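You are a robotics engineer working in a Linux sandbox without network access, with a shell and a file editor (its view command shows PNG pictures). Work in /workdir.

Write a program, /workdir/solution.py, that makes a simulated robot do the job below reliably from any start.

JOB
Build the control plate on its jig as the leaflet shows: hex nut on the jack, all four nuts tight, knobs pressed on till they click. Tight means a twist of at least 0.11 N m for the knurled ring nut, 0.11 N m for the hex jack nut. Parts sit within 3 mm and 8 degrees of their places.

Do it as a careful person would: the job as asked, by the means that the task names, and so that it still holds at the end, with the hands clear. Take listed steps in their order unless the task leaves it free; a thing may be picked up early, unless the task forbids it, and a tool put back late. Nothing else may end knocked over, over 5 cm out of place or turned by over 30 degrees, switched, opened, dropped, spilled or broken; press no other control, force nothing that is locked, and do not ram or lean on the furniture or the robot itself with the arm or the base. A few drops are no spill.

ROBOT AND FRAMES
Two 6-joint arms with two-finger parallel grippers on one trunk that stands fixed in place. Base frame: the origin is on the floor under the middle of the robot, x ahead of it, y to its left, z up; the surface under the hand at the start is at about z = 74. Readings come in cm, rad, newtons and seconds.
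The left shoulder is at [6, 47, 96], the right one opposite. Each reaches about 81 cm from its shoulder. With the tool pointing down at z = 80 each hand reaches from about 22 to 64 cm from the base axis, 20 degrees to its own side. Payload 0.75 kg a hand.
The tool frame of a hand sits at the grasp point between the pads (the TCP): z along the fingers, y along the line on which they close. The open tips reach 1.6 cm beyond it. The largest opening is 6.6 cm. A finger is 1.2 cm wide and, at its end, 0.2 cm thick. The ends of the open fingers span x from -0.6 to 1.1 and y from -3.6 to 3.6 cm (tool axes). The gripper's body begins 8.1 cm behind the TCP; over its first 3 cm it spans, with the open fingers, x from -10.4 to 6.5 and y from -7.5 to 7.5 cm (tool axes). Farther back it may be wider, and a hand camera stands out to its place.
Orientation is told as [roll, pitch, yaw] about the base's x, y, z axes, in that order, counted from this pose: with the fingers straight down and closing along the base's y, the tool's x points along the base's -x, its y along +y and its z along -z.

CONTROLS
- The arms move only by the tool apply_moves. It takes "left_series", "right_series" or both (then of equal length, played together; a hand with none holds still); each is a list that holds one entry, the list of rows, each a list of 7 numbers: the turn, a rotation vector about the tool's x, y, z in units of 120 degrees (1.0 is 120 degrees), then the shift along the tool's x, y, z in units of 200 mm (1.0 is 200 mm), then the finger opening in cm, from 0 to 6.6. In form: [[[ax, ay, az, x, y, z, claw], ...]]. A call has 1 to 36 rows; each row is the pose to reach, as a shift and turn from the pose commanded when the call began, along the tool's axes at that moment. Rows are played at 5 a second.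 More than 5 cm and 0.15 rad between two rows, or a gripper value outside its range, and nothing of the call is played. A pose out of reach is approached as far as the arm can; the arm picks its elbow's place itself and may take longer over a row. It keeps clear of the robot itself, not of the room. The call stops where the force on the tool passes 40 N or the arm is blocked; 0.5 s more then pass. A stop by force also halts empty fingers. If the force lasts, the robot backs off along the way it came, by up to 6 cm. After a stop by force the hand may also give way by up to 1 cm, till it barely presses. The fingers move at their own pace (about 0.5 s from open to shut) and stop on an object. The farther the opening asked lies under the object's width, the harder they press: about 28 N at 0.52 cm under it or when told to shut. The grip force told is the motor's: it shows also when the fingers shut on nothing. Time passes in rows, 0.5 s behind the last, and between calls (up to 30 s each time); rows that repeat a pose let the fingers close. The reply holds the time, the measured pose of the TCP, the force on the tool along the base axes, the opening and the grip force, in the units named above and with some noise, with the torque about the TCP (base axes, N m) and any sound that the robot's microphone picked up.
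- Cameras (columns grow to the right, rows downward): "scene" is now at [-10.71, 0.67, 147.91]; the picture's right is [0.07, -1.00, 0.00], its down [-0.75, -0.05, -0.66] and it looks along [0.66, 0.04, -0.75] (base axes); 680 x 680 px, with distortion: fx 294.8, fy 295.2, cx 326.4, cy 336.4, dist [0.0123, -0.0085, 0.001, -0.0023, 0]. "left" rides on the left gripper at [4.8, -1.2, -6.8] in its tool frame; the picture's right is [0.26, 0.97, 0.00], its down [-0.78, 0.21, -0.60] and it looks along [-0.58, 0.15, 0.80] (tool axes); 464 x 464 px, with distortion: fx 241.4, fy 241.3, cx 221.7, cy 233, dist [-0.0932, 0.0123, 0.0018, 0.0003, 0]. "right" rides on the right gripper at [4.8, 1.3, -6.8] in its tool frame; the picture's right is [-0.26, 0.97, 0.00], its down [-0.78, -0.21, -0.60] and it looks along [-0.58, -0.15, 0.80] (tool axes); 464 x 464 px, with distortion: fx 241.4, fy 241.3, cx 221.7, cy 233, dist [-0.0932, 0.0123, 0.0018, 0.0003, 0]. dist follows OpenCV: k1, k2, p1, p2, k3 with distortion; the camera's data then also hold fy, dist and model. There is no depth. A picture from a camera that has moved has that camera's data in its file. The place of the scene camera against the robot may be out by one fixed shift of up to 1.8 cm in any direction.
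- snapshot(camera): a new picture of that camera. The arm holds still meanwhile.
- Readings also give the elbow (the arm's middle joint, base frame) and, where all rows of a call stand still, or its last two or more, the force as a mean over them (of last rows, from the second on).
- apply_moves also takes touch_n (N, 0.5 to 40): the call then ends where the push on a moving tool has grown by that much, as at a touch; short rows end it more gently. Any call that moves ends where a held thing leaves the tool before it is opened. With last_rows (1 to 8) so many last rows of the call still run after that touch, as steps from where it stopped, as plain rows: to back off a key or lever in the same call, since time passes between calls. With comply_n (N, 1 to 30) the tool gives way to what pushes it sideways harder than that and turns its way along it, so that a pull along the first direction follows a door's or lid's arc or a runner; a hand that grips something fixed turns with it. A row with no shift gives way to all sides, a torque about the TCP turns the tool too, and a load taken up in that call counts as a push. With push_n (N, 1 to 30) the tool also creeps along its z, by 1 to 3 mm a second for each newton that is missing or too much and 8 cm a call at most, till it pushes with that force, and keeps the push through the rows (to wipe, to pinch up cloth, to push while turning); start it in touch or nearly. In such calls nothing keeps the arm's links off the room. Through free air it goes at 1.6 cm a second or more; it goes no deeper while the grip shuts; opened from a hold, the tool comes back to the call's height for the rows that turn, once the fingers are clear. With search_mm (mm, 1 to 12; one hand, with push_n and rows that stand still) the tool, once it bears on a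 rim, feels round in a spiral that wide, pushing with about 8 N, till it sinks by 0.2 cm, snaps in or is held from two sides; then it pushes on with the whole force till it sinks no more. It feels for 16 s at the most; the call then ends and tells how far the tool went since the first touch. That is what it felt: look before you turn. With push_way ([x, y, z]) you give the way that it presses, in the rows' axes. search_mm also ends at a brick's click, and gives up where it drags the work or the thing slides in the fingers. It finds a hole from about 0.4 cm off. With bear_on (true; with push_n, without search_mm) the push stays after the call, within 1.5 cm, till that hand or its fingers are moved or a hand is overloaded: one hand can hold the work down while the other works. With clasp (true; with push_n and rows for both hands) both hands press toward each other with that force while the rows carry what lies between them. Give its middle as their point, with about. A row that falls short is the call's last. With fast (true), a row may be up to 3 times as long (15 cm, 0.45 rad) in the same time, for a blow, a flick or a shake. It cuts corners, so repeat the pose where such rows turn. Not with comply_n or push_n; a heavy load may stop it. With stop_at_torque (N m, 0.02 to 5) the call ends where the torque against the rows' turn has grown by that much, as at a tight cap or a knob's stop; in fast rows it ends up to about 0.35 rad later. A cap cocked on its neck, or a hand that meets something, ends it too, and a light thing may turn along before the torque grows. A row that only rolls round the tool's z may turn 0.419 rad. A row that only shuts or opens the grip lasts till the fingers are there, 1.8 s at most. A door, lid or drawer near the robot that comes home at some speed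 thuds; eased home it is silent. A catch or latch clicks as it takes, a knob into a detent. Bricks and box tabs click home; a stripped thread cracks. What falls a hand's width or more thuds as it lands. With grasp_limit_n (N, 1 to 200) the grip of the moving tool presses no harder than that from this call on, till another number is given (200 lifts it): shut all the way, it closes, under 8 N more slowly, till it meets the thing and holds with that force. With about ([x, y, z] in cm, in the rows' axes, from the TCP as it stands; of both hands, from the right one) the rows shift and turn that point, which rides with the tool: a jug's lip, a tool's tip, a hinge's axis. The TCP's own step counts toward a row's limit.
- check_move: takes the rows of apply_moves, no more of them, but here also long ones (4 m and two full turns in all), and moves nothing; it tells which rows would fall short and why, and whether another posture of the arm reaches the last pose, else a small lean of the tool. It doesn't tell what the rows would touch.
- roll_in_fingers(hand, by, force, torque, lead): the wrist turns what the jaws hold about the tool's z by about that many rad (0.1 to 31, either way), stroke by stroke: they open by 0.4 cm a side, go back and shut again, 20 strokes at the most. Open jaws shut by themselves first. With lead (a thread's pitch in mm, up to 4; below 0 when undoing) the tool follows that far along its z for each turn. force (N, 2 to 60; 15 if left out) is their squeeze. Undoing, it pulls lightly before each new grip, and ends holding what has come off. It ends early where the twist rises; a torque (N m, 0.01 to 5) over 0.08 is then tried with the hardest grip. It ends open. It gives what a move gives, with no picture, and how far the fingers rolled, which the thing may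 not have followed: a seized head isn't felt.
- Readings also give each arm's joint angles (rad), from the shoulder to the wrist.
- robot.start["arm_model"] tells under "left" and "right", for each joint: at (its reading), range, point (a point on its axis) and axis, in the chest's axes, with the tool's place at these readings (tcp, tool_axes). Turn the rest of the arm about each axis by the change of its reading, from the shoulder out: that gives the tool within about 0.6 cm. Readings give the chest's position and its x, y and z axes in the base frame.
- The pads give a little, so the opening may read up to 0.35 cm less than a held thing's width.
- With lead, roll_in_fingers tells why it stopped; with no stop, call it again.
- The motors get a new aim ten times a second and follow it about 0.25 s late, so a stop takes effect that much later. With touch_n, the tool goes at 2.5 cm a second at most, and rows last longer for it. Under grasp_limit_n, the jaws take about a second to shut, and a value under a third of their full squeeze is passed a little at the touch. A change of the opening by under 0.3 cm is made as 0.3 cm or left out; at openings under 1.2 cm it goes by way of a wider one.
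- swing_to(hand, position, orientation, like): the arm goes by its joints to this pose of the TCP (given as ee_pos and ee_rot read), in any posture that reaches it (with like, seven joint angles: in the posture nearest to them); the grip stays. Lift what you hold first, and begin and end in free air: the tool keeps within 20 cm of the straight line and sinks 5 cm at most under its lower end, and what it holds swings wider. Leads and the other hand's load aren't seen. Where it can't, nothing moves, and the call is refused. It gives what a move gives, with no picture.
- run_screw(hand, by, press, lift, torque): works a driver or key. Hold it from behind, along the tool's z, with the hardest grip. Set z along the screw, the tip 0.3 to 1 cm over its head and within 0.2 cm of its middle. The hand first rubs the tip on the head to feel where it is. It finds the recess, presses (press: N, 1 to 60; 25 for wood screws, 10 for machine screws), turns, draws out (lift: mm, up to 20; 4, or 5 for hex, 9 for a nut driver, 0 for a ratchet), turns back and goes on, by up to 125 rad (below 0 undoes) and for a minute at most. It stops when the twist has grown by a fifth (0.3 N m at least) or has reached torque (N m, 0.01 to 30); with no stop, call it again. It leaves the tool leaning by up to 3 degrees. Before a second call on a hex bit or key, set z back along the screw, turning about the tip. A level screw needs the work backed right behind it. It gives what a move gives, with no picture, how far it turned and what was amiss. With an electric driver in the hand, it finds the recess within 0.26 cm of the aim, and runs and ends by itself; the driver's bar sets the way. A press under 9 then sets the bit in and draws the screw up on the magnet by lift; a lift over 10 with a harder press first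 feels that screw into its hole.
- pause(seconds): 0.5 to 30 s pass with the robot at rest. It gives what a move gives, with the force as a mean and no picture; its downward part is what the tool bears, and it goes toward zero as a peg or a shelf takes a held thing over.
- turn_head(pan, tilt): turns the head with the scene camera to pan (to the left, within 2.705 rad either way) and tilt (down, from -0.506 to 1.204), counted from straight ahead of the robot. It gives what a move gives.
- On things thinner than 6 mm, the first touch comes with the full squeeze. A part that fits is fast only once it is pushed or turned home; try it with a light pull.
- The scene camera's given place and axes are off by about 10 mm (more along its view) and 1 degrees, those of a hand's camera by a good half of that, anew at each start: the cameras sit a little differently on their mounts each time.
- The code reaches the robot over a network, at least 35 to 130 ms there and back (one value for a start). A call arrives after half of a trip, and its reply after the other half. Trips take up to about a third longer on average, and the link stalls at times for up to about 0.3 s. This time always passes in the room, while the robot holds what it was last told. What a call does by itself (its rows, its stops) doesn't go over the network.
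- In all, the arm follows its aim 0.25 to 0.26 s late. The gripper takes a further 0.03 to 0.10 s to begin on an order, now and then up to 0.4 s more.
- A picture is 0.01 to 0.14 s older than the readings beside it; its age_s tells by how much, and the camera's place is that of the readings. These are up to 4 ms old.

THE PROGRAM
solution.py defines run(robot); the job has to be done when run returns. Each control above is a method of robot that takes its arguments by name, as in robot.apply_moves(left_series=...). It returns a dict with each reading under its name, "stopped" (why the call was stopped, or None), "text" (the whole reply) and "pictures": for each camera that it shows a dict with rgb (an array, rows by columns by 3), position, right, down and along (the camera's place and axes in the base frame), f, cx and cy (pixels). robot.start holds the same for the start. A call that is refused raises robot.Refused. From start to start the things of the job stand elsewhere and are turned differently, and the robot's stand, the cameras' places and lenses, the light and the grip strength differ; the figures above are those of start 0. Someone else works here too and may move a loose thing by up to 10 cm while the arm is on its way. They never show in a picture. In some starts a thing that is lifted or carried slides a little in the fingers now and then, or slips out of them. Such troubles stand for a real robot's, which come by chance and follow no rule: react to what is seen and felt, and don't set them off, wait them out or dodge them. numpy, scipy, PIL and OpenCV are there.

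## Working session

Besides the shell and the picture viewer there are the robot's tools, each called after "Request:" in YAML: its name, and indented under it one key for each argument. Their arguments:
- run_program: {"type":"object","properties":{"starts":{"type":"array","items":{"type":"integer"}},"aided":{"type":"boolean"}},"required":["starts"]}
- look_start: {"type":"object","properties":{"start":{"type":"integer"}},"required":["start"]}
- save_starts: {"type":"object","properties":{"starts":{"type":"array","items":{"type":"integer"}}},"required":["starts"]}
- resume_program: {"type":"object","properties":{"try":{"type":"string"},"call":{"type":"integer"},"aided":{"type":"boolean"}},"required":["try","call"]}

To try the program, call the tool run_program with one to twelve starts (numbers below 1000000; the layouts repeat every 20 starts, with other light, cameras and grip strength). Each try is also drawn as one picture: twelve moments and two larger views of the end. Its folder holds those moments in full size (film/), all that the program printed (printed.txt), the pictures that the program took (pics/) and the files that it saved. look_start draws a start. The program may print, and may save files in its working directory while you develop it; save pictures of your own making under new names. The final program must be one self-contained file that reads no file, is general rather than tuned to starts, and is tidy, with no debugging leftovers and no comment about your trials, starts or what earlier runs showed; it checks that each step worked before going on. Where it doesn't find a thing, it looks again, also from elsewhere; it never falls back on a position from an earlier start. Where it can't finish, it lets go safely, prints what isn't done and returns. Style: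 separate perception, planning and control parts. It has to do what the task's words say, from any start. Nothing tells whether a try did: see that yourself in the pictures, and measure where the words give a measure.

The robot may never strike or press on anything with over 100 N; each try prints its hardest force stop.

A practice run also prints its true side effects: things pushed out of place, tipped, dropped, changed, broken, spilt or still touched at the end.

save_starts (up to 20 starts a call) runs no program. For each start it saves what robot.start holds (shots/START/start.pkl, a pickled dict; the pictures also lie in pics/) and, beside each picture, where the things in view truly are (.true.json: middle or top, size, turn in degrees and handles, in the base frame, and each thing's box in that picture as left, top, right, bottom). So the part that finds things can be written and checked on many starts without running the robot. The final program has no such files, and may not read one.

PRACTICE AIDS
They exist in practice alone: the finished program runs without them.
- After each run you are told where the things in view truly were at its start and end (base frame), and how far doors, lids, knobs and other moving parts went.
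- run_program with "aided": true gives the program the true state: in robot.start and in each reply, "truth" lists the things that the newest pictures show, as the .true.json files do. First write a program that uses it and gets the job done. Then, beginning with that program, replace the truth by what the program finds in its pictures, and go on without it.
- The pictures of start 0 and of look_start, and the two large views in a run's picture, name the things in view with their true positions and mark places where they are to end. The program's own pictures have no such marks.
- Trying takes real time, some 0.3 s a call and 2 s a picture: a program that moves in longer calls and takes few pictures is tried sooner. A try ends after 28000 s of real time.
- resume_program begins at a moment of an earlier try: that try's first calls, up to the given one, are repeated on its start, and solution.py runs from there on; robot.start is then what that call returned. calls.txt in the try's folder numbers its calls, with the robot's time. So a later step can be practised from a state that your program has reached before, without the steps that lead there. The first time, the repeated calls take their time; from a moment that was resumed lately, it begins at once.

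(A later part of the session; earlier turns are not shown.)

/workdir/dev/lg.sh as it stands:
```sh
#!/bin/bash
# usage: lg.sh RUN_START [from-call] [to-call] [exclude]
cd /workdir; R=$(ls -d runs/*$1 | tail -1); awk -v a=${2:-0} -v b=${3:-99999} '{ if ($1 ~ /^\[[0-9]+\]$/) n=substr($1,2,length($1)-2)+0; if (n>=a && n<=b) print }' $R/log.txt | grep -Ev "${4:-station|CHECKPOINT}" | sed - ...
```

```bash
cd /workdir; for s in 121 122; do echo == $s; grep -E "TASK|TROUBLE|DOUBT|INSPECTED|TEXT" runs/032_start$s/log.txt | cut -c1-130 | head -150; done
```

```text
== 121
[58] TASK fetch pot 6.300 t 99.500 cpu 24 real 96
[79] TROUBLE the pot cannot be set down as it is held
[90] TASK fetch pot 6.300 t 147.600 cpu 27 real 138
[122] TASK fetch pot 2.100 t 196.200 cpu 30 real 184
[146] TASK fetch pot -2.100 t 228.800 cpu 32 real 216
[179] TASK fetch pot -2.100 t 272.100 cpu 34 real 253
[204] TASK fetch jack -6.300 t 306.800 cpu 36 real 282
[237] TASK fetch jack -6.300 t 350.000 cpu 38 real 314
[269] TASK fetch plate 0 t 390.300 cpu 40 real 346
[297] TASK fetch washer 6.300 t 423.500 cpu 42 real 383
[328] TASK fetch washer 2.100 t 463.800 cpu 45 real 434
[354] TASK fetch washer -2.100 t 495.300 cpu 48 real 471
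[381] TASK fetch washer -6.300 t 529.200 cpu 51 real 513
[404] TASK fetch ring nut -2.100 t 556.800 cpu 53 real 550
[429] DOUBT washer -6.300
[433] INSPECTED washer -6.300 missing
[435] TASK fetch washer -6.300 t 597.900 cpu 56 real 600
[463] TASK fasten ring nut -2.100 t 628.700 cpu 59 real 640
[554] TEXT right stopped in row 2 (right hand): the held thing left the tool; the commanded pose is now the measured one ["right j
[594] TEXT right stopped in row 11 (right hand): the torque grew by the amount asked; the commanded pose is now the measured one [
[656] TEXT right stopped in row 3 (right hand): the torque grew by the amount asked; the commanded pose is now the measured one ["
[725] TEXT right stopped in row 14 (right hand): the held thing left the tool; the commanded pose is now the measured one ["right 
[764] TEXT right stopped in row 4 (right hand): the torque grew by the amount asked; the commanded pose is now the measured one ["
[833] TROUBLE the ring nut does not get tight
[840] INSPECTED ring nut -2.100 seated
[840] TASK fasten ring nut -2.100 t 1156.100 cpu 68 real 1686
[849] TEXT right stopped in row 3 (right hand): the torque grew by the amount asked; the commanded pose is now the measured one ["
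[889] TEXT right stopped in row 12 (right hand): the torque grew by the amount asked; the commanded pose is now the measured one [
[950] TEXT right stopped in row 20 (right hand): the torque grew by the amount asked; the commanded pose is now the measured one [
[1005] TEXT right stopped in row 14 (right hand): the held thing left the tool; the commanded pose is now the measured one ["right
[1045] TEXT right stopped in row 2 (right hand): the torque grew by the amount asked; the commanded pose is now the measured one [
[1095] TROUBLE the ring nut does not get tight
[1102] INSPECTED ring nut -2.100 seated
[1102] TASK fasten ring nut -2.100 t 1499.300 cpu 74 real 2435
[1111] TEXT right stopped in row 20 (right hand): the held thing left the tool; the commanded pose is now the measured one ["right
[1148] TEXT right stopped in row 17 (right hand): the held thing left the tool; the commanded pose is now the measured one ["right
[1199] TEXT right stopped in row 19 (right hand): the held thing left the tool; the commanded pose is now the measured one ["right
[1238] TEXT right stopped in row 11 (right hand): the torque grew by the amount asked; the commanded pose is now the measured one 
[1340] TEXT right stopped in row 12 (right hand): the held thing left the tool; the commanded pose is now the measured one ["right
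[1378] TROUBLE the ring nut does not get tight
[1383] INSPECTED ring nut -2.100 seated
[1383] TASK fasten ring nut -2.100 t 1892.000 cpu 81 real 3205
[1393] TEXT right stopped in row 3 (right hand): the force on the tool passed its limit at 49 N (the readings are from after the s
[1430] TEXT right stopped in row 6 (right hand): the force on the tool passed its limit at 53 N (the readings are from after the s
[1471] TEXT right stopped in row 18 (right hand): the held thing left the tool; the commanded pose is now the measured one ["right
[1531] TEXT right stopped in row 19 (right hand): the torque grew by the amount asked; the commanded pose is now the measured one 
[1606] TEXT right stopped in row 14 (right hand): the held thing left the tool; the commanded pose is now the measured one ["right
[1639] TROUBLE the ring nut does not get tight
[1644] INSPECTED ring nut -2.100 seated
[1644] TASK fasten ring nut -2.100 t 2245.900 cpu 87 real 3891
[1654] TEXT right stopped in row 4 (right hand): the torque grew by the amount asked; the commanded pose is now the measured one [
[1717] TEXT right stopped in row 11 (right hand): the held thing left the tool; the commanded pose is now the measured one ["right
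[1758] TEXT right stopped in row 16 (right hand): the held thing left the tool; the commanded pose is now the measured one ["right
[1794] TEXT right stopped in row 7 (right hand): the torque grew by the amount asked; the commanded pose is now the measured one [
[1871] TEXT right stopped in row 16 (right hand): the held thing left the tool; the commanded pose is now the measured one ["right
[1904] TROUBLE the ring nut does not get tight
[1909] INSPECTED ring nut -2.100 seated
[1909] TASK fasten ring nut -2.100 t 2579.800 cpu 94 real 4469
[1922] TEXT right stopped in row 3 (right hand): the torque grew by the amount asked; the commanded pose is now the measured one [
[2002] TEXT right stopped in row 18 (right hand): the held thing left the tool; the commanded pose is now the measured one ["right
[2004] TROUBLE the ring nut is not to be seen on its post
[2011] INSPECTED ring nut -2.100 seated
[2011] TASK fasten ring nut -2.100 t 2711.300 cpu 96 real 4638
[2020] TEXT right stopped in row 3 (right hand): the torque grew by the amount asked; the commanded pose is now the measured one [
[2095] TEXT right stopped in row 13 (right hand): the torque grew by the amount asked; the commanded pose is now the measured one 
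[2179] TEXT right stopped in row 13 (right hand): the torque grew by the amount asked; the commanded pose is now the measured one 
[2237] TEXT right stopped in row 16 (right hand): the held thing left the tool; the commanded pose is now the measured one ["right
[2314] TEXT right stopped in row 19 (right hand): the torque grew by the amount asked; the commanded pose is now the measured one 
[2364] TROUBLE the fingers missed the ring nut
[2372] INSPECTED ring nut -2.100 seated
[2372] TASK fasten ring nut -2.100 t 3221.200 cpu 101 real 5502
[2381] TEXT right stopped in row 9 (right hand): the held thing left the tool; the commanded pose is now the measured one ["right 
[2418] TEXT right stopped in row 3 (right hand): the torque grew by the amount asked; the commanded pose is now the measured one [
[2483] TEXT right stopped in row 12 (right hand): the torque grew by the amount asked; the commanded pose is now the measured one 
[2561] TEXT right stopped in row 17 (right hand): the held thing left the tool; the commanded pose is now the measured one ["right
[2600] TEXT right stopped in row 12 (right hand): the torque grew by the amount asked; the commanded pose is now the measured one 
[2655] TROUBLE the ring nut does not get tight
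== 122
[59] TASK fetch pot 6.300 t 102.700 cpu 24 real 96
[85] TASK fetch pot 2.100 t 147.400 cpu 26 real 133
[115] TASK fetch pot 2.100 t 190.500 cpu 29 real 173
[130] TROUBLE the fingers did not get down round the pot
[133] TASK fetch pot 2.100 t 218.700 cpu 30 real 193
[161] TASK fetch pot -2.100 t 255.000 cpu 32 real 227
[184] TASK fetch pot -2.100 t 292.700 cpu 35 real 259
[220] TASK fetch jack -6.300 t 343.900 cpu 37 real 300
[250] TASK fetch jack -6.300 t 384.500 cpu 39 real 330
[289] TASK fetch plate 0 t 443.600 cpu 42 real 374
[315] TASK fetch washer 6.300 t 476.300 cpu 43 real 413
[343] TASK fetch washer 2.100 t 518.300 cpu 46 real 467
[372] TASK fetch washer -2.100 t 556.000 cpu 49 real 509
[402] TASK fetch washer -6.300 t 598.000 cpu 53 real 565
[425] TASK fetch hex nut -6.300 t 626.900 cpu 55 real 602
[454] TASK fasten hex nut -6.300 t 663.700 cpu 58 real 656
[518] TEXT right stopped in row 4 (right hand): the torque grew by the amount asked; the commanded pose is now the measured one ["
[543] TEXT right stopped in row 9 (right hand): the held thing left the tool; the commanded pose is now the measured one ["right j
[567] TEXT right stopped in row 15 (right hand): the held thing left the tool; the commanded pose is now the measured one ["right 
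[601] TEXT right stopped in row 9 (right hand): the held thing left the tool; the commanded pose is now the measured one ["right j
[612] TEXT right stopped in row 8 (right hand): the held thing left the tool; the commanded pose is now the measured one ["right j
[614] TROUBLE the hex nut is not to be seen on its post
[621] INSPECTED hex nut -6.300 seated
[621] TASK fasten hex nut -6.300 t 901.700 cpu 63 real 1172
[633] TEXT right stopped in row 8 (right hand): the torque grew by the amount asked; the commanded pose is now the measured one ["
[694] TEXT right stopped in row 1 (right hand): the held thing left the tool; the commanded pose is now the measured one ["right j
[715] TROUBLE the hex nut is not to be seen on its post
[720] INSPECTED hex nut -6.300 seated
[720] TASK fasten hex nut -6.300 t 1030.900 cpu 66 real 1426
[730] TEXT right stopped in row 10 (right hand): the held thing left the tool; the commanded pose is now the measured one ["right 
[770] TEXT right stopped in row 19 (right hand): the held thing left the tool; the commanded pose is now the measured one ["right 
[813] TEXT right stopped in row 18 (right hand): the held thing left the tool; the commanded pose is now the measured one ["right 
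[850] TEXT right stopped in row 12 (right hand): the held thing left the tool; the commanded pose is now the measured one ["right 
[900] TEXT right stopped in row 7 (right hand): the held thing left the tool; the commanded pose is now the measured one ["right j
[923] TEXT right stopped in row 9 (right hand): the held thing left the tool; the commanded pose is now the measured one ["right j
[939] TEXT right stopped in row 9 (right hand): the held thing left the tool; the commanded pose is now the measured one ["right j
[941] TROUBLE the hex nut does not get tight
[948] INSPECTED hex nut -6.300 seated
[948] TASK fasten hex nut -6.300 t 1328.900 cpu 73 real 2206
[962] TEXT right stopped in row 19 (right hand): the held thing left the tool; the commanded pose is now the measured one ["right 
[1002] TEXT right stopped in row 21 (right hand): the held thing left the tool; the commanded pose is now the measured one ["right
[1037] TEXT right stopped in row 16 (right hand): the held thing left the tool; the commanded pose is now the measured one ["right
[1050] TEXT right stopped in row 8 (right hand): the held thing left the tool; the commanded pose is now the measured one ["right 
[1098] TEXT right stopped in row 9 (right hand): the held thing left the tool; the commanded pose is now the measured one ["right 
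[1151] TEXT right stopped in row 10 (right hand): the held thing left the tool; the commanded pose is now the measured one ["right
[1187] TEXT right stopped in row 8 (right hand): the held thing left the tool; the commanded pose is now the measured one ["right 
[1189] TROUBLE the hex nut does not get tight
[1196] INSPECTED hex nut -6.300 seated
[1196] TASK fasten hex nut -6.300 t 1672.900 cpu 80 real 2934
[1204] TEXT right stopped in row 7 (right hand): the torque grew by the amount asked; the commanded pose is now the measured one [
[1227] TEXT right stopped in row 9 (right hand): the held thing left the tool; the commanded pose is now the measured one ["right 
[1249] TEXT right stopped in row 9 (right hand): the held thing left the tool; the commanded pose is now the measured one ["right 
[1261] TEXT right stopped in row 11 (right hand): the held thing left the tool; the commanded pose is now the measured one ["right
[1277] TEXT right stopped in row 8 (right hand): the held thing left the tool; the commanded pose is now the measured one ["right 
[1294] TEXT right stopped in row 7 (right hand): the held thing left the tool; the commanded pose is now the measured one ["right 
[1306] TEXT right stopped in row 12 (right hand): the held thing left the tool; the commanded pose is now the measured one ["right
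[1348] TEXT right stopped in row 9 (right hand): the held thing left the tool; the commanded pose is now the measured one ["right 
[1360] TEXT right stopped in row 10 (right hand): the held thing left the tool; the commanded pose is now the measured one ["right
[1370] TEXT right stopped in row 9 (right hand): the held thing left the tool; the commanded pose is now the measured one ["right 
[1382] TEXT right stopped in row 8 (right hand): the held thing left the tool; the commanded pose is now the measured one ["right 
[1404] TEXT right stopped in row 9 (right hand): the held thing left the tool; the commanded pose is now the measured one ["right 
[1421] TEXT right stopped in row 9 (right hand): the held thing left the tool; the commanded pose is now the measured one ["right 
[1441] TROUBLE the hex nut does not get tight
[1446] INSPECTED hex nut -6.300 seated
[1446] TASK fasten hex nut -6.300 t 1995.600 cpu 87 real 3477
[1466] TEXT right stopped in row 13 (right hand): the held thing left the tool; the commanded pose is now the measured one ["right
[1507] TEXT right stopped in row 7 (right hand): the torque grew by the amount asked; the commanded pose is now the measured one [
[1552] TEXT right stopped in row 3 (right hand): the held thing left the tool; the commanded pose is now the measured one ["right 
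[1561] TEXT right stopped in row 17 (right hand): the held thing left the tool; the commanded pose is now the measured one ["right
[1563] TROUBLE the hex nut is not to be seen on its post
[1572] INSPECTED hex nut -6.300 askew
[1572] TASK fasten hex nut -6.300 t 2177.800 cpu 90 real 3795
[1608] TROUBLE the fingers missed the hex nut
[1615] INSPECTED hex nut -6.300 askew
[1615] TASK fasten hex nut -6.300 t 2233.300 cpu 92 real 3927
[1628] TEXT right stopped in row 13 (right hand): the torque grew by the amount asked; the commanded pose is now the measured one 
[1630] TROUBLE the hex nut is not to be seen on its post
```

```bash
cd /workdir; W=240 dev/lg.sh 032_start121 404 850 'station' | grep -v found | sed -e 's/; the commanded pose.*//' 
```

```text
[404] sight washer -6.300 seated 0.959 1.747 0.796 [-0.001 -6.337 3.341] 2.595 0.000
[404] TASK fetch ring nut -2.100 t 556.800 cpu 53 real 550
[404] plan ring nut 0.003 right [1.827 -21.481 1.601] 0.000 False True [0. -2.1 3.95]
[406] plan ring nut 0.002 right [1.797 -21.51 1.601] 0.004 False True [0. -2.1 3.95]
[408] seen ring nut 0.708 [0.016 0.01 0.002 0. -0. 0.003]
[412] glide 3 [0.074 -0.047 -0.037]
[413] grip [0.074 -0.047 -0.037] 1.570 33.500 [1.671 -21.517 1.58 ]
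[414] held ring nut 0.616 0.628 [-0.021 -0.026 0.003 -0.001 -0.004 0. ]
[417] held ring nut 0.672 0.664 [0.006 -0.012 0.004 -0.001 0. 0. ]
[419] glide 2 [0.013 -0.028 -0.029]
[425] sink 6 0.281 [-0.046 -0.055 0. ] [-7.3 -7.5 2.1]
[429] sight ring nut -2.100 seated 0.945 1.662 0.728 [0.003 -2.106 3.852] 2.073 0.000
[429] DOUBT washer -6.300
[431] sight washer -6.300 missing 0.000 1.672 0.157 [0.109 -6.406 3.764] 0.773 0.000
[433] sight washer -6.300 missing 0.000 1.524 0.247 [0.337 -6.358 3.287] 3.010 0.000
[433] INSPECTED washer -6.300 missing
[435] TASK fetch washer -6.300 t 597.900 cpu 56 real 600
[435] plan washer 0.539 right [4.445 -5.132 -0. ] 2.999 True True [0. -6.3 3.55]
[437] plan washer 0.538 right [4.41 -5.133 0. ] 3.001 True True [0. -6.3 3.55]
[439] seen washer 0.615 [-0.025 0.008 0.001 -0. -0. -0.002]
[443] glide 3 [-0.079 0.017 0.021]
[446] sink 3 0.451 [-0.025 -0.078 -0.34 ] [-5.4 -3.1 5. ]
[447] grip [-0.079 0.017 0.04 ] 1.650 32.900 [4.535 -5.371 0.063]
[448] held washer 0.664 0.672 [0.082 -0.003 0.023 -0.002 -0.013 0. ]
[451] held washer 0.646 0.648 [-0.006 0.009 0.001 -0.003 -0.01 0. ]
[456] glide 4 [0.014 -0.006 -0.046]
[459] sink 3 0.046 [-0.013 0.005 -0.036] [-1.8 -2. 3.2]
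[463] sight washer -6.300 seated 0.984 1.789 0.844 [-0.042 -6.279 3.32 ] 2.310 0.000
[463] TASK fasten ring nut -2.100 t 628.700 cpu 59 real 640
[470] glide 3 [0.003 -0.06 0.208]
[471] regrip [0.003 -0.06 0.208] 1.570 [0.246 -1.967 3.598]
[474] stroke False 0.080 0.000 5.200 5.201 False [0.12 -0.14 0.03] [0.049 -1.906 3.535] [-3.4 -3.8 4. ] 1.570 -0.005
[479] glide 1 [-0.063 -0.076 0.245]
[480] regrip [-0.063 -0.076 0.245] 1.570 [0.157 -2.047 3.603]
[483] stroke False 0.080 0.000 5.200 5.204 False [0.15 -0.1 0.01] [0.066 -1.972 3.572] [-2.2 -4.1 2.7] 1.570 -0.003
[485] nut 10.406 0.718 [-0.007 -2.085 3.749] 0.292 -0.004
[488] glide 0 [-0.03 -0.097 0.248]
[489] regrip [-0.03 -0.097 0.248] 1.570 [0.178 -1.96 3.5 ]
[492] stroke False 0.080 0.000 5.200 5.200 False [0.11 -0.29 0.07] [0.122 -1.882 3.431] [-5.2 -5.7 3.1] 1.570 -0.007
[499] glide 3 [0.058 0.028 0.079]
[500] regrip [0.058 0.028 0.079] 1.570 [0.062 -2.11 3.597]
[503] stroke False 0.080 0.000 5.200 5.206 False [0.23 -0.12 0.02] [0.108 -2.054 3.475] [-2.1 -3.4 6.1] 1.570 -0.004
[505] nut 20.812 0.716 [0.044 -2.06 3.561] 0.379 -0.006
[512] glide 4 [-0.075 -0.002 -0.093]
[513] regrip [-0.075 -0.002 -0.093] 1.570 [0.196 -1.978 3.671]
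[516] stroke False 0.080 0.000 5.200 5.202 False [0.18 -0.15 0.06] [-0.001 -1.966 3.605] [-3.8 -5.4 2.6] 1.570 -0.006
[520] glide 0 [0.003 -0.065 0.009]
[521] regrip [0.003 -0.065 0.009] 1.570 [0.196 -1.988 3.591]
[524] stroke True 0.080 0.000 5.200 5.201 False [0.2 -0.05 0. ] [0.07 -1.942 3.477] [-2.5 -2.5 5.9] 1.570 -0.006
[526] nut 31.215 0.673 [0.028 -2.069 3.521] 0.589 -0.004
[529] glide 0 [-0.056 0.016 0.083]
[530] regrip [-0.056 0.016 0.083] 1.570 [0.205 -2.021 3.517]
[533] stroke True 0.080 0.000 5.200 5.201 False [0.18 -0.27 0.08] [0.037 -1.935 3.436] [-5.5 -6.1 2.9] 1.570 -0.006
[538] glide 1 [0.099 0.065 -0.03 ]
[539] regrip [0.099 0.065 -0.03 ] 1.540 [0.074 -2.097 3.61 ]
[542] stroke True 0.080 0.000 5.200 5.188 False [0.11 -0.24 0.29] [0.002 -2.068 3.414] [-0.6 -2.1 4.6] 1.570 -0.022
[544] nut 41.603 0.769 [-0.004 -2.067 3.416] 0.158 0.002
[550] glide 3 [0.023 0.075 0.043]
[551] regrip [0.023 0.075 0.043] 1.570 [0.118 -2.105 3.547]
[554] TEXT right stopped in row 2 (right hand): the held thing left the tool
[554] stroke True 0.080 0.000 5.200 5.206 True [0.14 -0.17 0.01] [-0.41 -0.657 3.863] [-6. -6.1 -0.7] 0.000 0.000
[556] nut 46.810 0.856 [0.021 -2.075 3.397] 0.249 -0.000
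[570] glide 7 [0.035 0.042 0.112]
[571] regrip [0.035 0.042 0.112] 1.570 [0.153 -2.081 3.488]
[572] stroke True 0.140 0.000 5.200 0.886 False [0.16 -0.14 0.07] [0.121 -2.213 3.421] [-10. -12.2 3.2] 1.570 -0.015
[574] nut 47.695 0.685 [-0.002 -2.126 3.344] 0.123 0.001
[575] glide 0 [0.112 0.006 0.122]
[576] regrip [0.112 0.006 0.122] 1.570 [0.072 -2.136 3.478]
[577] stroke True 0.140 0.000 5.200 0.889 False [-0.16 0.17 0.11] [0.165 -2.249 3.474] [-2.6 -3.7 4.1] 1.570 -0.012
[579] nut 48.585 0.744 [-0.019 -2.129 3.391] 0.142 -0.003
[580] glide 0 [-0.074 -0.026 -0.017]
[581] regrip [-0.074 -0.026 -0.017] 1.540 [0.221 -2.093 3.617]
[582] stroke True 0.140 0.000 5.200 0.888 False [0.07 -0.04 0.18] [0.566 -2.627 3.581] [0. -5.8 4.8] 1.510 -0.014
[584] nut 49.473 0.695 [-0.031 -2.135 3.394] 0.370 -0.005
[586] glide 1 [0.05 0.015 -0.061]
[587] regrip [0.05 0.015 -0.061] 1.570 [0.011 -2.092 3.659]
[588] stroke True 0.140 0.000 5.200 0.887 False [-0.05 -0.09 0.12] [0.166 -2.299 3.625] [-5.9 -6.6 2.9] 1.540 -0.014
[590] nut 50.360 0.689 [-0.028 -2.144 3.348] 0.090 0.004
[591] glide 0 [0.035 0.088 -0.096]
[592] regrip [0.035 0.088 -0.096] 1.540 [0.042 -2.107 3.737]
[594] TEXT right stopped in row 11 (right hand): the torque grew by the amount asked
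[594] stroke True 0.080 0.000 5.200 3.742 True [0.15 -0.19 -0.08] [-0.58 -1.958 3.594] [-6. -6.2 0.7] 1.540 0.000
[596] nut 54.102 0.613 [-0.024 -2.091 3.391] 0.240 0.002
[605] glide 7 [0.003 0.051 0.036]
[606] regrip [0.003 0.051 0.036] 1.540 [0.106 -2.088 3.552]
[607] stroke True 0.140 0.000 5.200 0.882 False [0.23 -0.14 0.15] [0.145 -2.242 3.497] [-10.3 -12.5 3.6] 1.540 -0.020
[609] nut 54.984 0.730 [-0.013 -2.102 3.353] 0.096 0.000
[618] glide 8 [0.058 0.079 -0.114]
[619] regrip [0.058 0.079 -0.114] 1.540 [0.064 -2.134 3.704]
[620] stroke True 0.140 0.000 5.200 0.889 False [0.05 0.01 -0.01] [0.365 -2.465 3.695] [-6. -8.1 5.1] 1.540 -0.011
[622] nut 55.874 0.748 [-0.034 -2.128 3.386] 0.384 0.000
[629] glide 6 [0.017 0.056 -0.096]
[630] regrip [0.017 0.056 -0.096] 1.540 [0.094 -2.114 3.696]
[631] stroke True 0.140 0.000 5.200 0.883 False [-0.2 0.1 0.14] [0.2 -2.338 3.633] [3.3 2.4 7.6] 1.570 -0.019
[633] nut 56.757 0.708 [-0.014 -2.138 3.37 ] 0.057 -0.000
[640] glide 6 [0.091 0.107 0.03 ]
[641] regrip [0.091 0.107 0.03 ] 1.540 [0.017 -2.139 3.589]
[642] stroke True 0.140 0.000 5.200 0.880 False [0.23 -0.22 0.12] [-0.008 -2.189 3.539] [-8.7 -7.6 1.7] 1.570 -0.021
[644] nut 57.636 0.716 [-0.03 -2.151 3.401] 0.147 -0.003
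[653] glide 8 [-0.021 -0.02 0.028]
[654] regrip [-0.021 -0.02 0.028] 1.540 [0.092 -2.117 3.529]
[656] TEXT right stopped in row 3 (right hand): the torque grew by the amount asked
[656] stroke True 0.080 0.000 5.200 2.727 True [0.08 -0.23 -0.14] [-0.065 -2.169 3.457] [-6.2 -6.1 -0.7] 1.570 0.000
[658] nut 60.363 0.728 [-0.042 -2.162 3.429] 0.638 -0.001
[666] glide 6 [0.056 0.065 -0.099]
[667] regrip [0.056 0.065 -0.099] 1.540 [0.068 -2.137 3.691]
[668] stroke True 0.140 0.000 5.200 0.879 False [0.13 -0.19 0.14] [0.147 -2.265 3.644] [-7.2 -8.8 4.8] 1.570 -0.022
[670] nut 61.242 0.737 [-0.018 -2.157 3.372] 0.162 -0.003
[678] glide 7 [0.051 -0.002 0.079]
[679] regrip [0.051 -0.002 0.079] 1.540 [0.128 -2.094 3.512]
[680] stroke True 0.140 0.000 5.200 0.873 False [0.03 -0.1 0.18] [-0.019 -2.211 3.474] [-5.7 -5. 1.3] 1.570 -0.029
[682] nut 62.115 0.742 [-0.022 -2.154 3.399] 0.355 -0.001
[691] glide 8 [0.011 -0.013 -0.211]
[692] regrip [0.011 -0.013 -0.211] 1.540 [0.089 -2.135 3.709]
[693] stroke True 0.140 0.000 5.200 0.881 False [0. 0.07 0.08] [-0.184 -2.037 3.683] [-10.7 -8.1 5.8] 1.570 -0.020
[695] nut 62.995 0.807 [-0.009 -2.146 3.367] 0.097 -0.002
[702] glide 6 [-0.03 -0.04 -0.001]
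[703] regrip [-0.03 -0.04 -0.001] 1.540 [0.207 -2.079 3.601]
[704] stroke True 0.140 0.000 5.200 0.874 False [-0.06 0.13 0.19] [0.181 -2.341 3.537] [2.6 2.8 4.8] 1.570 -0.027
[706] nut 63.870 0.727 [-0.017 -2.172 3.405] 0.463 0.002
[715] glide 8 [-0.057 -0.041 -0.232]
[716] regrip [-0.057 -0.041 -0.232] 0.450 [0.206 -2.095 3.932]
[723] glide 5 [-0.04 -0.065 0.018]
[724] regrip [-0.04 -0.065 0.018] 1.540 [0.147 -2.084 3.571]
[725] TEXT right stopped in row 14 (right hand): the held thing left the tool
[725] stroke True 0.080 0.000 5.200 1.587 True [0.15 -0.16 0.02] [0.736 -3.522 3.495] [-8.5 -8. -0.8] 0.000 0.000
[727] nut 65.456 0.699 [0.029 -2.178 3.439] 0.305 0.000
[734] glide 2 [0.074 0.1 -0.013]
[735] regrip [0.074 0.1 -0.013] 1.540 [0.032 -2.141 3.584]
[736] stroke True 0.140 0.000 5.200 0.885 False [-0.24 0.09 0.18] [0.113 -2.227 3.549] [-7.1 -8.7 3.4] 1.570 -0.016
[738] nut 66.341 0.781 [0.001 -2.167 3.4 ] 0.496 0.002
[739] glide 0 [0.109 0.005 -0.05 ]
[740] regrip [0.109 0.005 -0.05 ] 1.540 [0.04 -2.143 3.631]
[741] stroke True 0.140 0.000 5.200 0.890 False [-0.32 0.28 0.09] [0.297 -2.332 3.598] [3.8 3.7 10.2] 1.570 -0.011
[743] nut 67.231 0.710 [0.014 -2.147 3.402] 0.231 -0.003
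[744] glide 0 [-0.023 0.047 -0.019]
[745] regrip [-0.023 0.047 -0.019] 1.540 [0.121 -2.081 3.619]
[746] stroke True 0.140 0.000 5.200 0.886 False [-0.29 0.1 0.17] [0.509 -2.561 3.642] [-0.5 -4.1 5.2] 1.510 -0.016
[748] nut 68.117 0.667 [-0.015 -2.171 3.44 ] 0.650 0.002
[750] glide 1 [-0.038 0.063 -0.089]
[751] regrip [-0.038 0.063 -0.089] 1.540 [0.034 -2.114 3.718]
[752] stroke True 0.140 0.000 5.200 0.884 False [0. -0.18 0.16] [0.353 -2.416 3.661] [-4.7 -6.5 3.7] 1.570 -0.018
[754] nut 69.001 0.751 [-0.014 -2.165 3.405] 0.436 0.000
[761] glide 6 [0.068 0.109 0.007]
[762] regrip [0.068 0.109 0.007] 1.540 [-0.01 -2.146 3.542]
[764] TEXT right stopped in row 4 (right hand): the torque grew by the amount asked
[764] stroke True 0.080 0.000 5.200 2.748 True [0.07 -0.21 -0.1 ] [0.061 -2.087 3.428] [-6.3 -6.4 -0.3] 1.570 0.000
[766] nut 71.749 0.728 [-0.013 -2.152 3.435] 0.474 -0.002
[775] glide 7 [0.003 -0.053 -0.091]
[776] regrip [0.003 -0.053 -0.091] 1.540 [0.13 -2.073 3.691]
[777] stroke True 0.140 0.000 5.200 0.866 False [-0.31 0.16 0.21] [0.268 -2.323 3.634] [1.5 0.4 7. ] 1.570 -0.036
[779] nut 72.615 0.681 [-0.002 -2.151 3.383] 0.387 -0.003
[788] glide 8 [0.059 0.042 -0.02 ]
[789] regrip [0.059 0.042 -0.02 ] 1.540 [0.064 -2.115 3.61 ]
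[790] stroke True 0.140 0.000 5.200 0.866 False [-0.11 0.04 0.19] [0.204 -2.298 3.555] [-5.4 -5.9 4. ] 1.570 -0.036
[792] nut 73.481 0.692 [-0.009 -2.156 3.382] 0.477 -0.004
[801] glide 8 [0.002 0.039 -0.272]
[802] regrip [0.002 0.039 -0.272] 0.450 [0.146 -2.114 3.914]
[808] glide 4 [0.043 0.111 -0.079]
[809] regrip [0.043 0.111 -0.079] 1.540 [0.042 -2.137 3.7 ]
[810] stroke True 0.140 0.000 5.200 0.865 False [0.01 -0.04 0.17] [0.304 -2.363 3.637] [-6.1 -8.7 4.2] 1.570 -0.036
[812] nut 74.346 0.719 [-0.011 -2.167 3.375] 0.365 0.002
[821] glide 8 [-0.022 -0.002 -0.305]
[822] regrip [-0.022 -0.002 -0.305] 0.450 [0.14 -2.127 3.913]
[829] glide 5 [0.16 -0.011 -0.01 ]
[830] regrip [0.16 -0.011 -0.01 ] 1.540 [0.007 -2.096 3.611]
[831] stroke True 0.140 0.000 5.200 0.869 False [-0.08 -0.02 0.11] [0.539 -2.549 3.563] [-6.9 -11.8 6.1] 1.540 -0.032
[833] nut 75.215 0.781 [-0.022 -2.176 3.401] 0.546 -0.001
[833] TROUBLE the ring nut does not get tight
[840] sight ring nut -2.100 seated 0.939 1.646 0.788 [-0.05 -2.189 3.39 ] 0.206 0.000
[840] INSPECTED ring nut -2.100 seated
[840] TASK fasten ring nut -2.100 t 1156.100 cpu 68 real 1686
[846] glide 2 [-0.021 0.044 0.041]
[847] regrip [-0.021 0.044 0.041] 1.540 [0.074 -2.116 3.518]
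[849] TEXT right stopped in row 3 (right hand): the torque grew by the amount asked
[849] stroke True 0.080 0.000 5.200 2.687 True [0.05 0.02 -0.03] [-1.194 -2.962 3.473] [-7.2 -6.5 4.9] 0.000 0.000
```

```bash
cd /workdir; W=200 dev/lg.sh 032_start122 425 722 'station|glide' | grep -v found | sed -e 's/; the commanded pose.*//'; W=200 dev/lg.sh 032_start121 58 92 station | grep -v found; for r in runs/031_start1*; do grep TASK $r/log.txt | tail -1; done
```

```text
[425] sight washer -6.300 seated 0.890 1.689 0.761 [-0.098 -6.35 3.244] 3.031 0.000
[425] TASK fetch hex nut -6.300 t 626.900 cpu 55 real 602
[425] plan hex nut 0.060 right [10.645 -21.548 1.601] 2.998 False True [0. -6.3 3.75]
[427] plan hex nut 0.061 right [10.665 -21.522 1.6 ] 3.003 False True [0. -6.3 3.75]
[429] seen hex nut 0.633 [-0.008 0.012 0.002 0. -0. 0.022]
[438] grip [-0.054 -0.022 0.066] 1.400 32.900 [10.773 -21.432 1.492]
[439] held hex nut 0.663 0.699 [-0. -0.016 0.012 0.005 -0.005 0.005]
[442] held hex nut 0.438 0.488 [-0.073 -0.092 0.157 -0.012 0.009 -0.006]
[444] held hex nut 0.618 0.624 [-0.004 -0.001 0.001 -0.001 0.002 -0. ]
[450] sink 2 0.474 [-0.087 0.002 -0.231] [-0.6 -0.7 7.4]
[454] sight hex nut -6.300 seated 1.000 0.800 0.425 [0.016 -6.294 3.944] 1.243 0.000
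[454] TASK fasten hex nut -6.300 t 663.700 cpu 58 real 656
[460] regrip [0.05 0.026 -0.027] 1.430 [0.116 -6.243 3.951]
[463] stroke False 0.080 0.000 5.276 5.277 False [0.04 -0.06 0.07] [0.038 -6.204 3.876] [-2.6 -2.5 4. ] 1.410 -0.008
[468] regrip [0.079 -0.066 0.022] 1.430 [0.105 -6.204 3.951]
[471] stroke False 0.080 0.000 5.237 5.239 False [-0.1 0.04 0.04] [0.044 -6.162 3.787] [10.3 7.7 8.5] 1.410 -0.008
[473] nut 10.515 0.638 [0.006 -6.244 3.755] 0.303 0.013
[478] regrip [0.032 -0.038 0.013] 1.430 [0.102 -6.253 3.752]
[481] stroke False 0.080 0.000 5.252 5.252 False [0.01 -0.19 0.04] [0.105 -6.199 3.618] [1. 0.4 8.5] 1.410 -0.009
[486] regrip [-0.008 -0.072 -0.021] 1.410 [0.155 -6.191 3.722]
[489] stroke False 0.080 0.000 5.239 5.240 False [0.12 -0.23 0.07] [0.072 -6.156 3.599] [-9.6 -7.8 3.3] 1.410 -0.008
[491] nut 21.008 0.601 [0.004 -6.252 3.646] 0.284 -0.003
[498] regrip [-0.031 -0.011 0.074] 1.410 [0.092 -6.318 3.552]
[501] stroke False 0.080 0.000 5.233 5.232 False [0.06 0.02 0.06] [0.075 -6.166 3.501] [0.3 -0.5 6.5] 1.410 -0.011
[507] regrip [-0.008 -0.027 0.008] 1.430 [0.205 -6.174 3.592]
[510] stroke False 0.080 0.000 5.238 5.241 False [0.05 -0.27 0.03] [0.133 -6.128 3.503] [-4.8 -3.9 6.9] 1.410 -0.005
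[512] nut 31.481 0.697 [0.024 -6.243 3.51 ] 0.571 0.010
[516] regrip [-0.047 -0.033 -0.057] 1.400 [0.238 -6.201 3.677]
[518] TEXT right stopped in row 4 (right hand): the torque grew by the amount asked
[518] stroke True 0.080 0.000 5.244 2.956 True [0.22 -0.2 -0.05] [-0.252 -6.444 3.629] [-7.2 -6. 0. ] 1.400 0.000
[520] nut 34.437 0.686 [0.01 -6.335 3.454] 0.992 0.022
[529] regrip [-0.012 -0.07 -0.002] 1.410 [0.123 -6.39 3.593]
[530] stroke True 0.140 0.000 4.412 0.884 False [-0.04 0.05 0.2 ] [0.045 -6.392 3.461] [-2.2 -1.5 4.7] 1.600 -0.021
[532] nut 35.321 0.459 [0.003 -6.332 3.526] 0.213 -0.540
[542] regrip [-0.134 -0.021 -0.127] 1.410 [0.277 -6.297 3.717]
[543] TEXT right stopped in row 9 (right hand): the held thing left the tool
[543] stroke True 0.140 0.000 5.088 0.890 True [0.23 -0.16 -0.05] [0.939 -7.197 3.825] [-8.8 -8.4 -2.1] 0.000 0.000
[545] nut 36.210 0.694 [0.027 -6.33 3.523] 0.373 -0.220
[554] regrip [0.099 -0.019 0.114] 1.430 [0.085 -6.299 3.496]
[555] stroke True 0.140 0.000 5.025 0.873 False [-0.22 0.34 0.36] [0.072 -6.379 3.473] [-4.1 -4. 8.5] 1.450 -0.030
[557] nut 37.083 0.606 [0.029 -6.337 3.517] 0.577 0.075
[559] regrip [0.107 -0.066 0.072] 1.410 [0.102 -6.27 3.538]
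[560] stroke True 0.140 0.000 5.280 0.904 False [0.01 0.07 -0.03] [-0. -6.26 3.448] [-9.1 -7. 5.7] 1.480 0.002
[562] nut 37.987 0.709 [0.016 -6.358 3.512] 0.088 -0.132
[565] regrip [0.082 -0.031 -0.028] 1.410 [0.115 -6.269 3.618]
[567] TEXT right stopped in row 15 (right hand): the held thing left the tool
[567] stroke True 0.080 0.000 5.290 4.489 True [0.15 -0.16 -0.02] [-0.904 -5.139 3.493] [-6. -5.8 -0.7] 0.000 0.000
[569] nut 42.476 0.594 [-0.013 -6.339 3.386] 1.151 -0.264
[578] regrip [0.102 0.073 -0.098] 1.410 [0.13 -6.349 3.567]
[579] stroke True 0.140 0.000 4.747 0.907 False [-0.19 0.27 -0.08] [0.014 -6.357 3.433] [10.2 9. 6.6] 1.480 0.003
[581] nut 43.383 0.661 [0.001 -6.344 3.518] 0.357 -0.112
[585] regrip [-0.019 -0.032 0.046] 1.410 [0.164 -6.364 3.534]
[586] stroke True 0.140 0.000 4.773 0.901 False [0.15 -0.11 -0.06] [0.192 -6.711 3.462] [-16. -13.8 4. ] 1.450 -0.003
[588] nut 44.284 0.570 [-0.012 -6.375 3.553] 0.491 -0.125
[594] regrip [0.104 0.038 0.075] 1.430 [0.116 -6.347 3.515]
[595] stroke True 0.140 0.000 4.791 0.897 False [-0.07 0.13 -0.03] [-0.028 -6.325 3.481] [-8.8 -7.6 2.9] 1.510 -0.007
[597] nut 45.181 0.675 [0.016 -6.382 3.56 ] 0.492 -0.148
[600] regrip [-0.085 -0.084 0.083] 1.430 [0.212 -6.37 3.537]
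[601] TEXT right stopped in row 9 (right hand): the held thing left the tool
[601] stroke True 0.140 0.000 4.794 0.894 True [0.14 -0.16 -0.02] [0.782 -7.649 3.527] [-8.1 -5.9 -0.5] 0.000 0.000
[603] nut 46.075 0.629 [0.014 -6.378 3.571] 0.236 -0.285
[611] regrip [0.072 0.102 -0.024] 1.430 [0.148 -6.423 3.594]
[612] TEXT right stopped in row 8 (right hand): the held thing left the tool
[612] stroke False 0.080 0.000 4.658 2.408 True [0.16 -0.14 0.01] [-0.545 -7.258 3.762] [-7.5 -6.6 2. ] 0.000 0.000
[614] nut 48.483 0.329 [0.003 -6.344 3.52 ] 0.044 0.136
[614] TROUBLE the hex nut is not to be seen on its post
[621] sight hex nut -6.300 seated 0.983 1.098 0.475 [-0.018 -6.326 3.479] 1.066 0.000
[621] INSPECTED hex nut -6.300 seated
[621] TASK fasten hex nut -6.300 t 901.700 cpu 63 real 1172
[631] regrip [0.054 0.074 0.053] 1.410 [0.034 -6.37 3.537]
[633] TEXT right stopped in row 8 (right hand): the torque grew by the amount asked
[633] stroke True 0.080 0.000 4.684 3.267 True [0.18 -0.19 0.05] [-0.164 -6.226 3.477] [-6.1 -5.8 -0.1] 1.450 0.000
[635] nut 51.750 0.598 [-0.018 -6.314 3.424] 0.854 0.041
[646] regrip [0.016 0.013 -0.193] 1.410 [0.096 -6.368 3.793]
[647] stroke True 0.140 0.000 4.620 0.904 False [-0.2 0.2 -0.08] [0.077 -6.439 3.728] [-5.6 -5.3 4. ] 1.450 -0.001
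[649] nut 52.654 0.574 [0.007 -6.33 3.513] 0.636 -0.099
[658] regrip [0.132 0.076 -0.073] 1.410 [0.027 -6.377 3.673]
[659] stroke True 0.140 0.000 4.669 0.900 False [-0.16 0.18 -0.04] [-0.018 -6.287 3.617] [-3.5 -3.1 3.4] 1.480 -0.003
[661] nut 53.554 0.558 [-0.008 -6.348 3.507] 0.477 -0.163
[671] regrip [0.018 0.023 -0.085] 1.410 [0.113 -6.389 3.675]
[672] stroke True 0.140 0.000 4.654 0.906 False [-0.11 0.09 -0.01] [-0.009 -6.401 3.624] [-9.2 -7.3 2.8] 1.480 0.002
[674] nut 54.460 0.585 [-0.011 -6.352 3.537] 0.484 -0.157
[681] regrip [0.017 -0.149 -0.065] 1.410 [0.098 -6.306 3.666]
[682] stroke True 0.140 0.000 4.645 0.904 False [-0.03 -0.02 0.01] [0.09 -6.468 3.653] [-8.3 -6.5 -0.8] 1.470 -0.001
[684] nut 55.364 0.562 [0.009 -6.349 3.588] 0.222 -0.138
[692] regrip [0.058 0.018 -0.023] 1.410 [0.142 -6.34 3.533]
[694] TEXT right stopped in row 1 (right hand): the held thing left the tool
[694] stroke False 0.080 0.000 4.654 2.596 True [0.17 -0.1 -0.03] [-1.067 -5.979 3.729] [-8.3 -5.6 -0.7] 0.000 0.000
[696] nut 57.960 0.560 [-0.009 -6.296 3.481] 0.682 0.138
[704] regrip [-0.076 -0.041 -0.061] 1.430 [0.266 -6.389 3.63 ]
[705] stroke True 0.140 0.000 4.311 0.908 False [0.1 -0.16 -0.13] [-0.034 -6.592 3.55 ] [-13.2 -10.5 3.2] 1.440 0.002
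[707] nut 58.868 0.552 [-0.01 -6.298 3.512] 0.337 -0.084
[712] regrip [0.033 -0.089 -0.02 ] 1.410 [0.117 -6.34 3.621]
[713] stroke True 0.140 0.000 4.369 0.904 False [0.07 -0.1 -0.06] [0.003 -6.348 3.555] [-15.2 -11.2 3.3] 1.480 -0.001
[715] nut 59.772 0.250 [-0.019 -6.344 3.343] 0.661 -0.174
[715] TROUBLE the hex nut is not to be seen on its post
[720] sight hex nut -6.300 seated 0.970 1.189 0.561 [-0.018 -6.273 3.457] 1.705 0.000
[720] INSPECTED hex nut -6.300 seated
[720] TASK fasten hex nut -6.300 t 1030.900 cpu 66 real 1426
[58] TASK fetch pot 6.300 t 99.500 cpu 24 real 96
[58] plan pot 0.322 left [-7.77 4.136 -0. ] 5.998 False True [0. 6.3 1.8]
[62] plan pot 0.725 right [-10.312 -10.707 -0. ] 11.992 False True [0. 6.3 1.8]
[66] plan pot 0.729 right [-10.325 -10.707 0. ] 12.004 False True [0. 6.3 1.8]
[68] seen pot 0.664 [-0.014 0.007 -0.002 -0. -0. 0.001]
[72] glide 3 [0.03 0.003 0.057]
[73] grip [0.03 0.003 0.057] 0.730 33.100 [-10.091 -10.764 1.564]
[74] held pot 0.626 0.635 [-0.003 -0.05 0.003 -0.019 -0.009 0.001]
[77] held pot 0.657 0.691 [0.031 0.064 -0.045 0.044 -0.032 0.049]
[79] held pot 0.667 0.677 [0.029 0.037 -0.022 0.021 -0.017 -0.003]
[79] TROUBLE the pot cannot be set down as it is held
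[81] held pot 0.669 0.670 [0.001 0.003 -0.01 0.003 0. -0.001]
[83] held pot 0.620 0.619 [0.003 0.003 -0.001 0.001 0.002 0.006]
[85] glide 2 [0.043 0.013 -0.06 ]
[86] sink 1 0 [0.087 0.057 -0.05 ] [0.1 -0.2 5.8]
[90] put pot 0.609 [-10.077 5.512 -0.004]
[90] TASK fetch pot 6.300 t 147.600 cpu 27 real 138
[90] plan pot 0.320 left [-10.077 5.512 -0.004] 6.005 False True [0. 6.3 1.8]
```

```bash
cd /workdir; ls runs/032_start121 | grep -v -E '^(o|v|ck)[0-9]'; sed -n 540,556p runs/032_start121/calls.txt | cut -c1-300; ls -la --time-style=full-iso runs/031_start1*/log.txt | awk '{print $7,$9}'; grep -l roll_in_fingers -r old dev/*.py | head
```

```text
calls.txt
film
film.png
log.txt
pics
printed.txt
solution.py
trace.pkl
540 755.7 s apply_moves
541 762.7 s apply_moves
542 763.6 s apply_moves
543 764.7 s apply_moves
544 764.8 s snapshot
545 766.9 s apply_moves
546 768.8 s apply_moves
547 769.8 s apply_moves
548 771.5 s apply_moves
549 772.5 s apply_moves
550 773.5 s apply_moves
551 774.4 s apply_moves
552 779.2 s apply_moves
553 785.4 s apply_moves
554 786.9 s apply_moves
555 787.9 s apply_moves
556 787.9 s snapshot
11:52:22.605928622 runs/031_start100/log.txt
11:41:12.473958717 runs/031_start101/log.txt
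11:24:38.846003340 runs/031_start102/log.txt
12:24:14.473842762 runs/031_start103/log.txt
10:54:15.982085203 runs/031_start104/log.txt
11:23:29.090006473 runs/031_start106/log.txt
10:50:10.982096205 runs/031_start107/log.txt
11:57:53.361913768 runs/031_start109/log.txt
10:51:42.794092082 runs/031_start111/log.txt
10:51:50.538091734 runs/031_start115/log.txt
11:42:25.329955445 runs/031_start117/log.txt
11:13:55.262032242 runs/031_start118/log.txt
dev/e12.py
```

```bash
cd /workdir; grep -n -A32 "def screw" old/src031/5_arm.py; grep -n -B2 -A48 "def stroke" old/src031/8_job.py; cat dev/e12.py; grep -h "torque grew" runs/031_start1*/log.txt | sed -e 's/.*stopped in row \([0-9]*\) .*/\1/' | sort -n | uniq -c | tr '\n' ';'
```

```text
223-        self.rise(2.6)
224-
225:    def stroke(self, nut, torque, slow):
226-        """Grip a nut and turn it clockwise: how far it went, and whether the torque stopped it."""
227-        arm, height = self.arm, max(nut.T[2, 3] + 0.1, NUT_SEAT + 0.17)
228-        start, arc = plan_stroke(arm, nut, height)
229-        if norm(arm.tip - nut.middle) > 0.8:
230-            self.go(arm, shifted(start, UP * 2.5), nut.kind.grip_width + SPREAD_TO_TURN)
231-            arm.move(shifted(start, UP * 0.6), pace=0.8)
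232-        else:
233-            back = wrap(yaw_of(start @ inverse(arm.tool)) - 2.5) + 2.5
234-            arm.check(arm.follow(arm.circling(nut.middle, back, 0.36), free=False, fast=True))
235-        for _ in range(3):
236-            miss = arm.glide(start, sideways=0.13, over=0.12, under=height - NUT_SEAT - 0.04)
237-            arm.grip(0)
238-            note('regrip', miss, arm.opening, arm.tip)
239-            if -0.32 < arm.opening - nut.kind.grip_width < -0.02 or arm.tip[2] > NUT_SEAT + 0.15:
240-                break
241-            arm.grip(nut.kind.grip_width + SPREAD_TO_TURN)
242-            self.rise(1.0)
243-        if not -0.35 < arm.opening - nut.kind.grip_width < 0.2:
244-            raise Trouble(f"the fingers missed the {nut.kind.name}")
245-        arm.play([arm.taken_up(arm.bearing(0.2) * [0, 1, 0, 0, 0, 0]) + arm.bearing(0.2)])
246-        roll = arm.q[5]
247-        route = arm.circling(nut.middle, -arc, 0.13 if slow else 0.36)
248-        stopped = arm.follow(route, free=False, fast=not slow, stop_at_torque=torque)
249-        note('stroke', slow, torque, arc, arm.q[5] - roll, bool(stopped), arm.moment, arm.tip, arm.force, arm.opening, (arm.q - arm.order)[5])
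250-        nut.T = upright(nut.T[:3, 3], yaw_of(arm.tool @ pose(R=FINGERS_DOWN)))
251-        arm.relax(nut.kind.grip_width + SPREAD_TO_TURN)
252-        return arm.q[5] - roll, bool(stopped)
253-
254-    def screw_down(self, nut):
255-        """Turn a nut down stroke by stroke until it is tight, then once more, harder."""
256-        self.choose(self.nearest_arm(nut.middle))
257-        turned, unseen, stops, torque = 0.0, 0.0, 0, SEATING_TORQUE
258-        while turned < 70 and stops < 8:
259-            gone, stopped = self.stroke(nut, torque, slow=turned > 22 or nut.T[2, 3] < NUT_SEAT + 0.12)
260-            turned, unseen, stops = turned + gone, unseen + gone, stops + stopped
261-            if stopped or unseen > 3.5:
262-                view, unseen = self.look(), 0.0
263-                seen = refit(view, nut, loose(0.04, 0.12, 0.02, 0.05), FIXTURES + self.bench.bodies(nut))
264-                note('nut', turned, seen.score, seen.T[:3, 3], np.degrees(tilt_of(seen.T)), yaw_of(inverse(nut.T) @ seen.T))
265-                SHOW(view, [seen], 'nut')
266-                nut.T = upright(seen.T[:3, 3], yaw_of(nut.T))
267-            if stopped and stops > 1 and gone < 1.2 and nut.T[2, 3] < NUT_SEAT + 0.2:
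268-                self.rise(2.6)
269-                return
270-            torque = FINAL_TORQUE if stopped else SEATING_TORQUE
271-        raise Trouble(f"the {nut.kind.name} does not get tight")
272-
273-    def press_home(self, knob):
from harness import *
from e9 import *
from e11 import placed
def look(A,kind,T,S,tag,others,half=True):
    v=A.snapshot(); sight_station(A,v,[(kind.shape,T),*others]); f=fitp(v,kind,T,S,others); note(tag,f.score,f.T[:3,3],turn_vector(f.T[:3,:3]))
    show(v,[(kind.shape,f.T,(0,255,0))],T[:3,3],tag); return f.T
def thread_on(A,kind,H,y,others,stop):
    target=upright((0,y,3.28),yaw_of(A.tool@H)); G=target@inverse(H); p=H[:3,3]
    pos=lambda: ((A.tool@H)[:3,3]-[0,y,0])*10
    top=4.98 if y>-5 else 3.9
    A.move(shifted(A.tool,UP*4.5),shifted(G,UP*3),shifted(G,UP*(top-3.28+.7)))
    T=look(A,kind,A.tool@H,spread(.06,.02,.02,.02),'hover',others); H=inverse(A.tool)@T; G=target@inverse(H); p=H[:3,3]
    A.glide(shifted(G,UP*(top-3.28+.1)),p); note('above',pos())
    if y>-5:
        A.move(shifted(G,UP*1.2),pace=.25); note('shaft',pos(),A.force)
        A.glide(shifted(G,UP*.7),p); note('bush',pos(),A.force)
    A.nudge(-UP*(pos()[2]/10-stop),p); note('down',pos(),A.force)
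    A.wiggle(.15,.2,0,2); note('wiggle',pos(),A.force)
    look(A,kind,A.tool@H,spread(.1,.03,.05,.02),'down',others)
    return H
def run(robot):
    robot=begin(robot)
    arms,origin=load('/workdir/runs/017_start15/ck_plate.pkl')
    for a in arms.values(): a.robot=robot
    A=arms['right']; others=placed+[(PLATE.shape,pose((-.03,-.08,PLATE_SEAT)))]
    for k in range(4):
        T=pose((PEG_X[k],WASHER_PEG_Y,PEG_TOP)); H=pick(A,WASHER,T,deg(45),z=-.08)
        H=thread_on(A,WASHER,H,POST_Y[k],others,3.5)
        A.grip(2.6); A.move(shifted(A.tool,UP*2.5),pace=.8)
        T=look(A,WASHER,pose((0,POST_Y[k],3.28)),spread(.06,.15,.05,.02),'final',others); others.append((WASHER.shape,T))
    save('washers',(arms,origin,others))
    T=pose((PEG_X[0],NUT_PEG_Y,PEG_TOP)); H=pick(A,RING_NUT,T,deg(45),z=.0)
    H=thread_on(A,RING_NUT,H,POST_Y[2],others,3.7)
    save('nut',(arms,origin,others,H))
    r=robot.roll_in_fingers(hand='right',by=6.3,lead=1.0,torque=.15); note(r['text'])
    A.take(r); A.order=A.q.copy(); look(A,RING_NUT,A.tool@H,spread(.1,.1,.05,.02),'roll',others)
    r=robot.roll_in_fingers(hand='right',by=25,lead=1.0,torque=.15); note(r['text'])
    A.take(r); A.order=A.q.copy(); look(A,RING_NUT,A.tool@H,spread(.1,.1,.05,.02),'roll',others)
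      5 3;      7 4;      5 6;      1 8;      1 9;      3 10;      5 11;      3 12;      3 13;      5 14;      3 15;      3 16;      2 17;      2 18;      4 19;      1 20;
```

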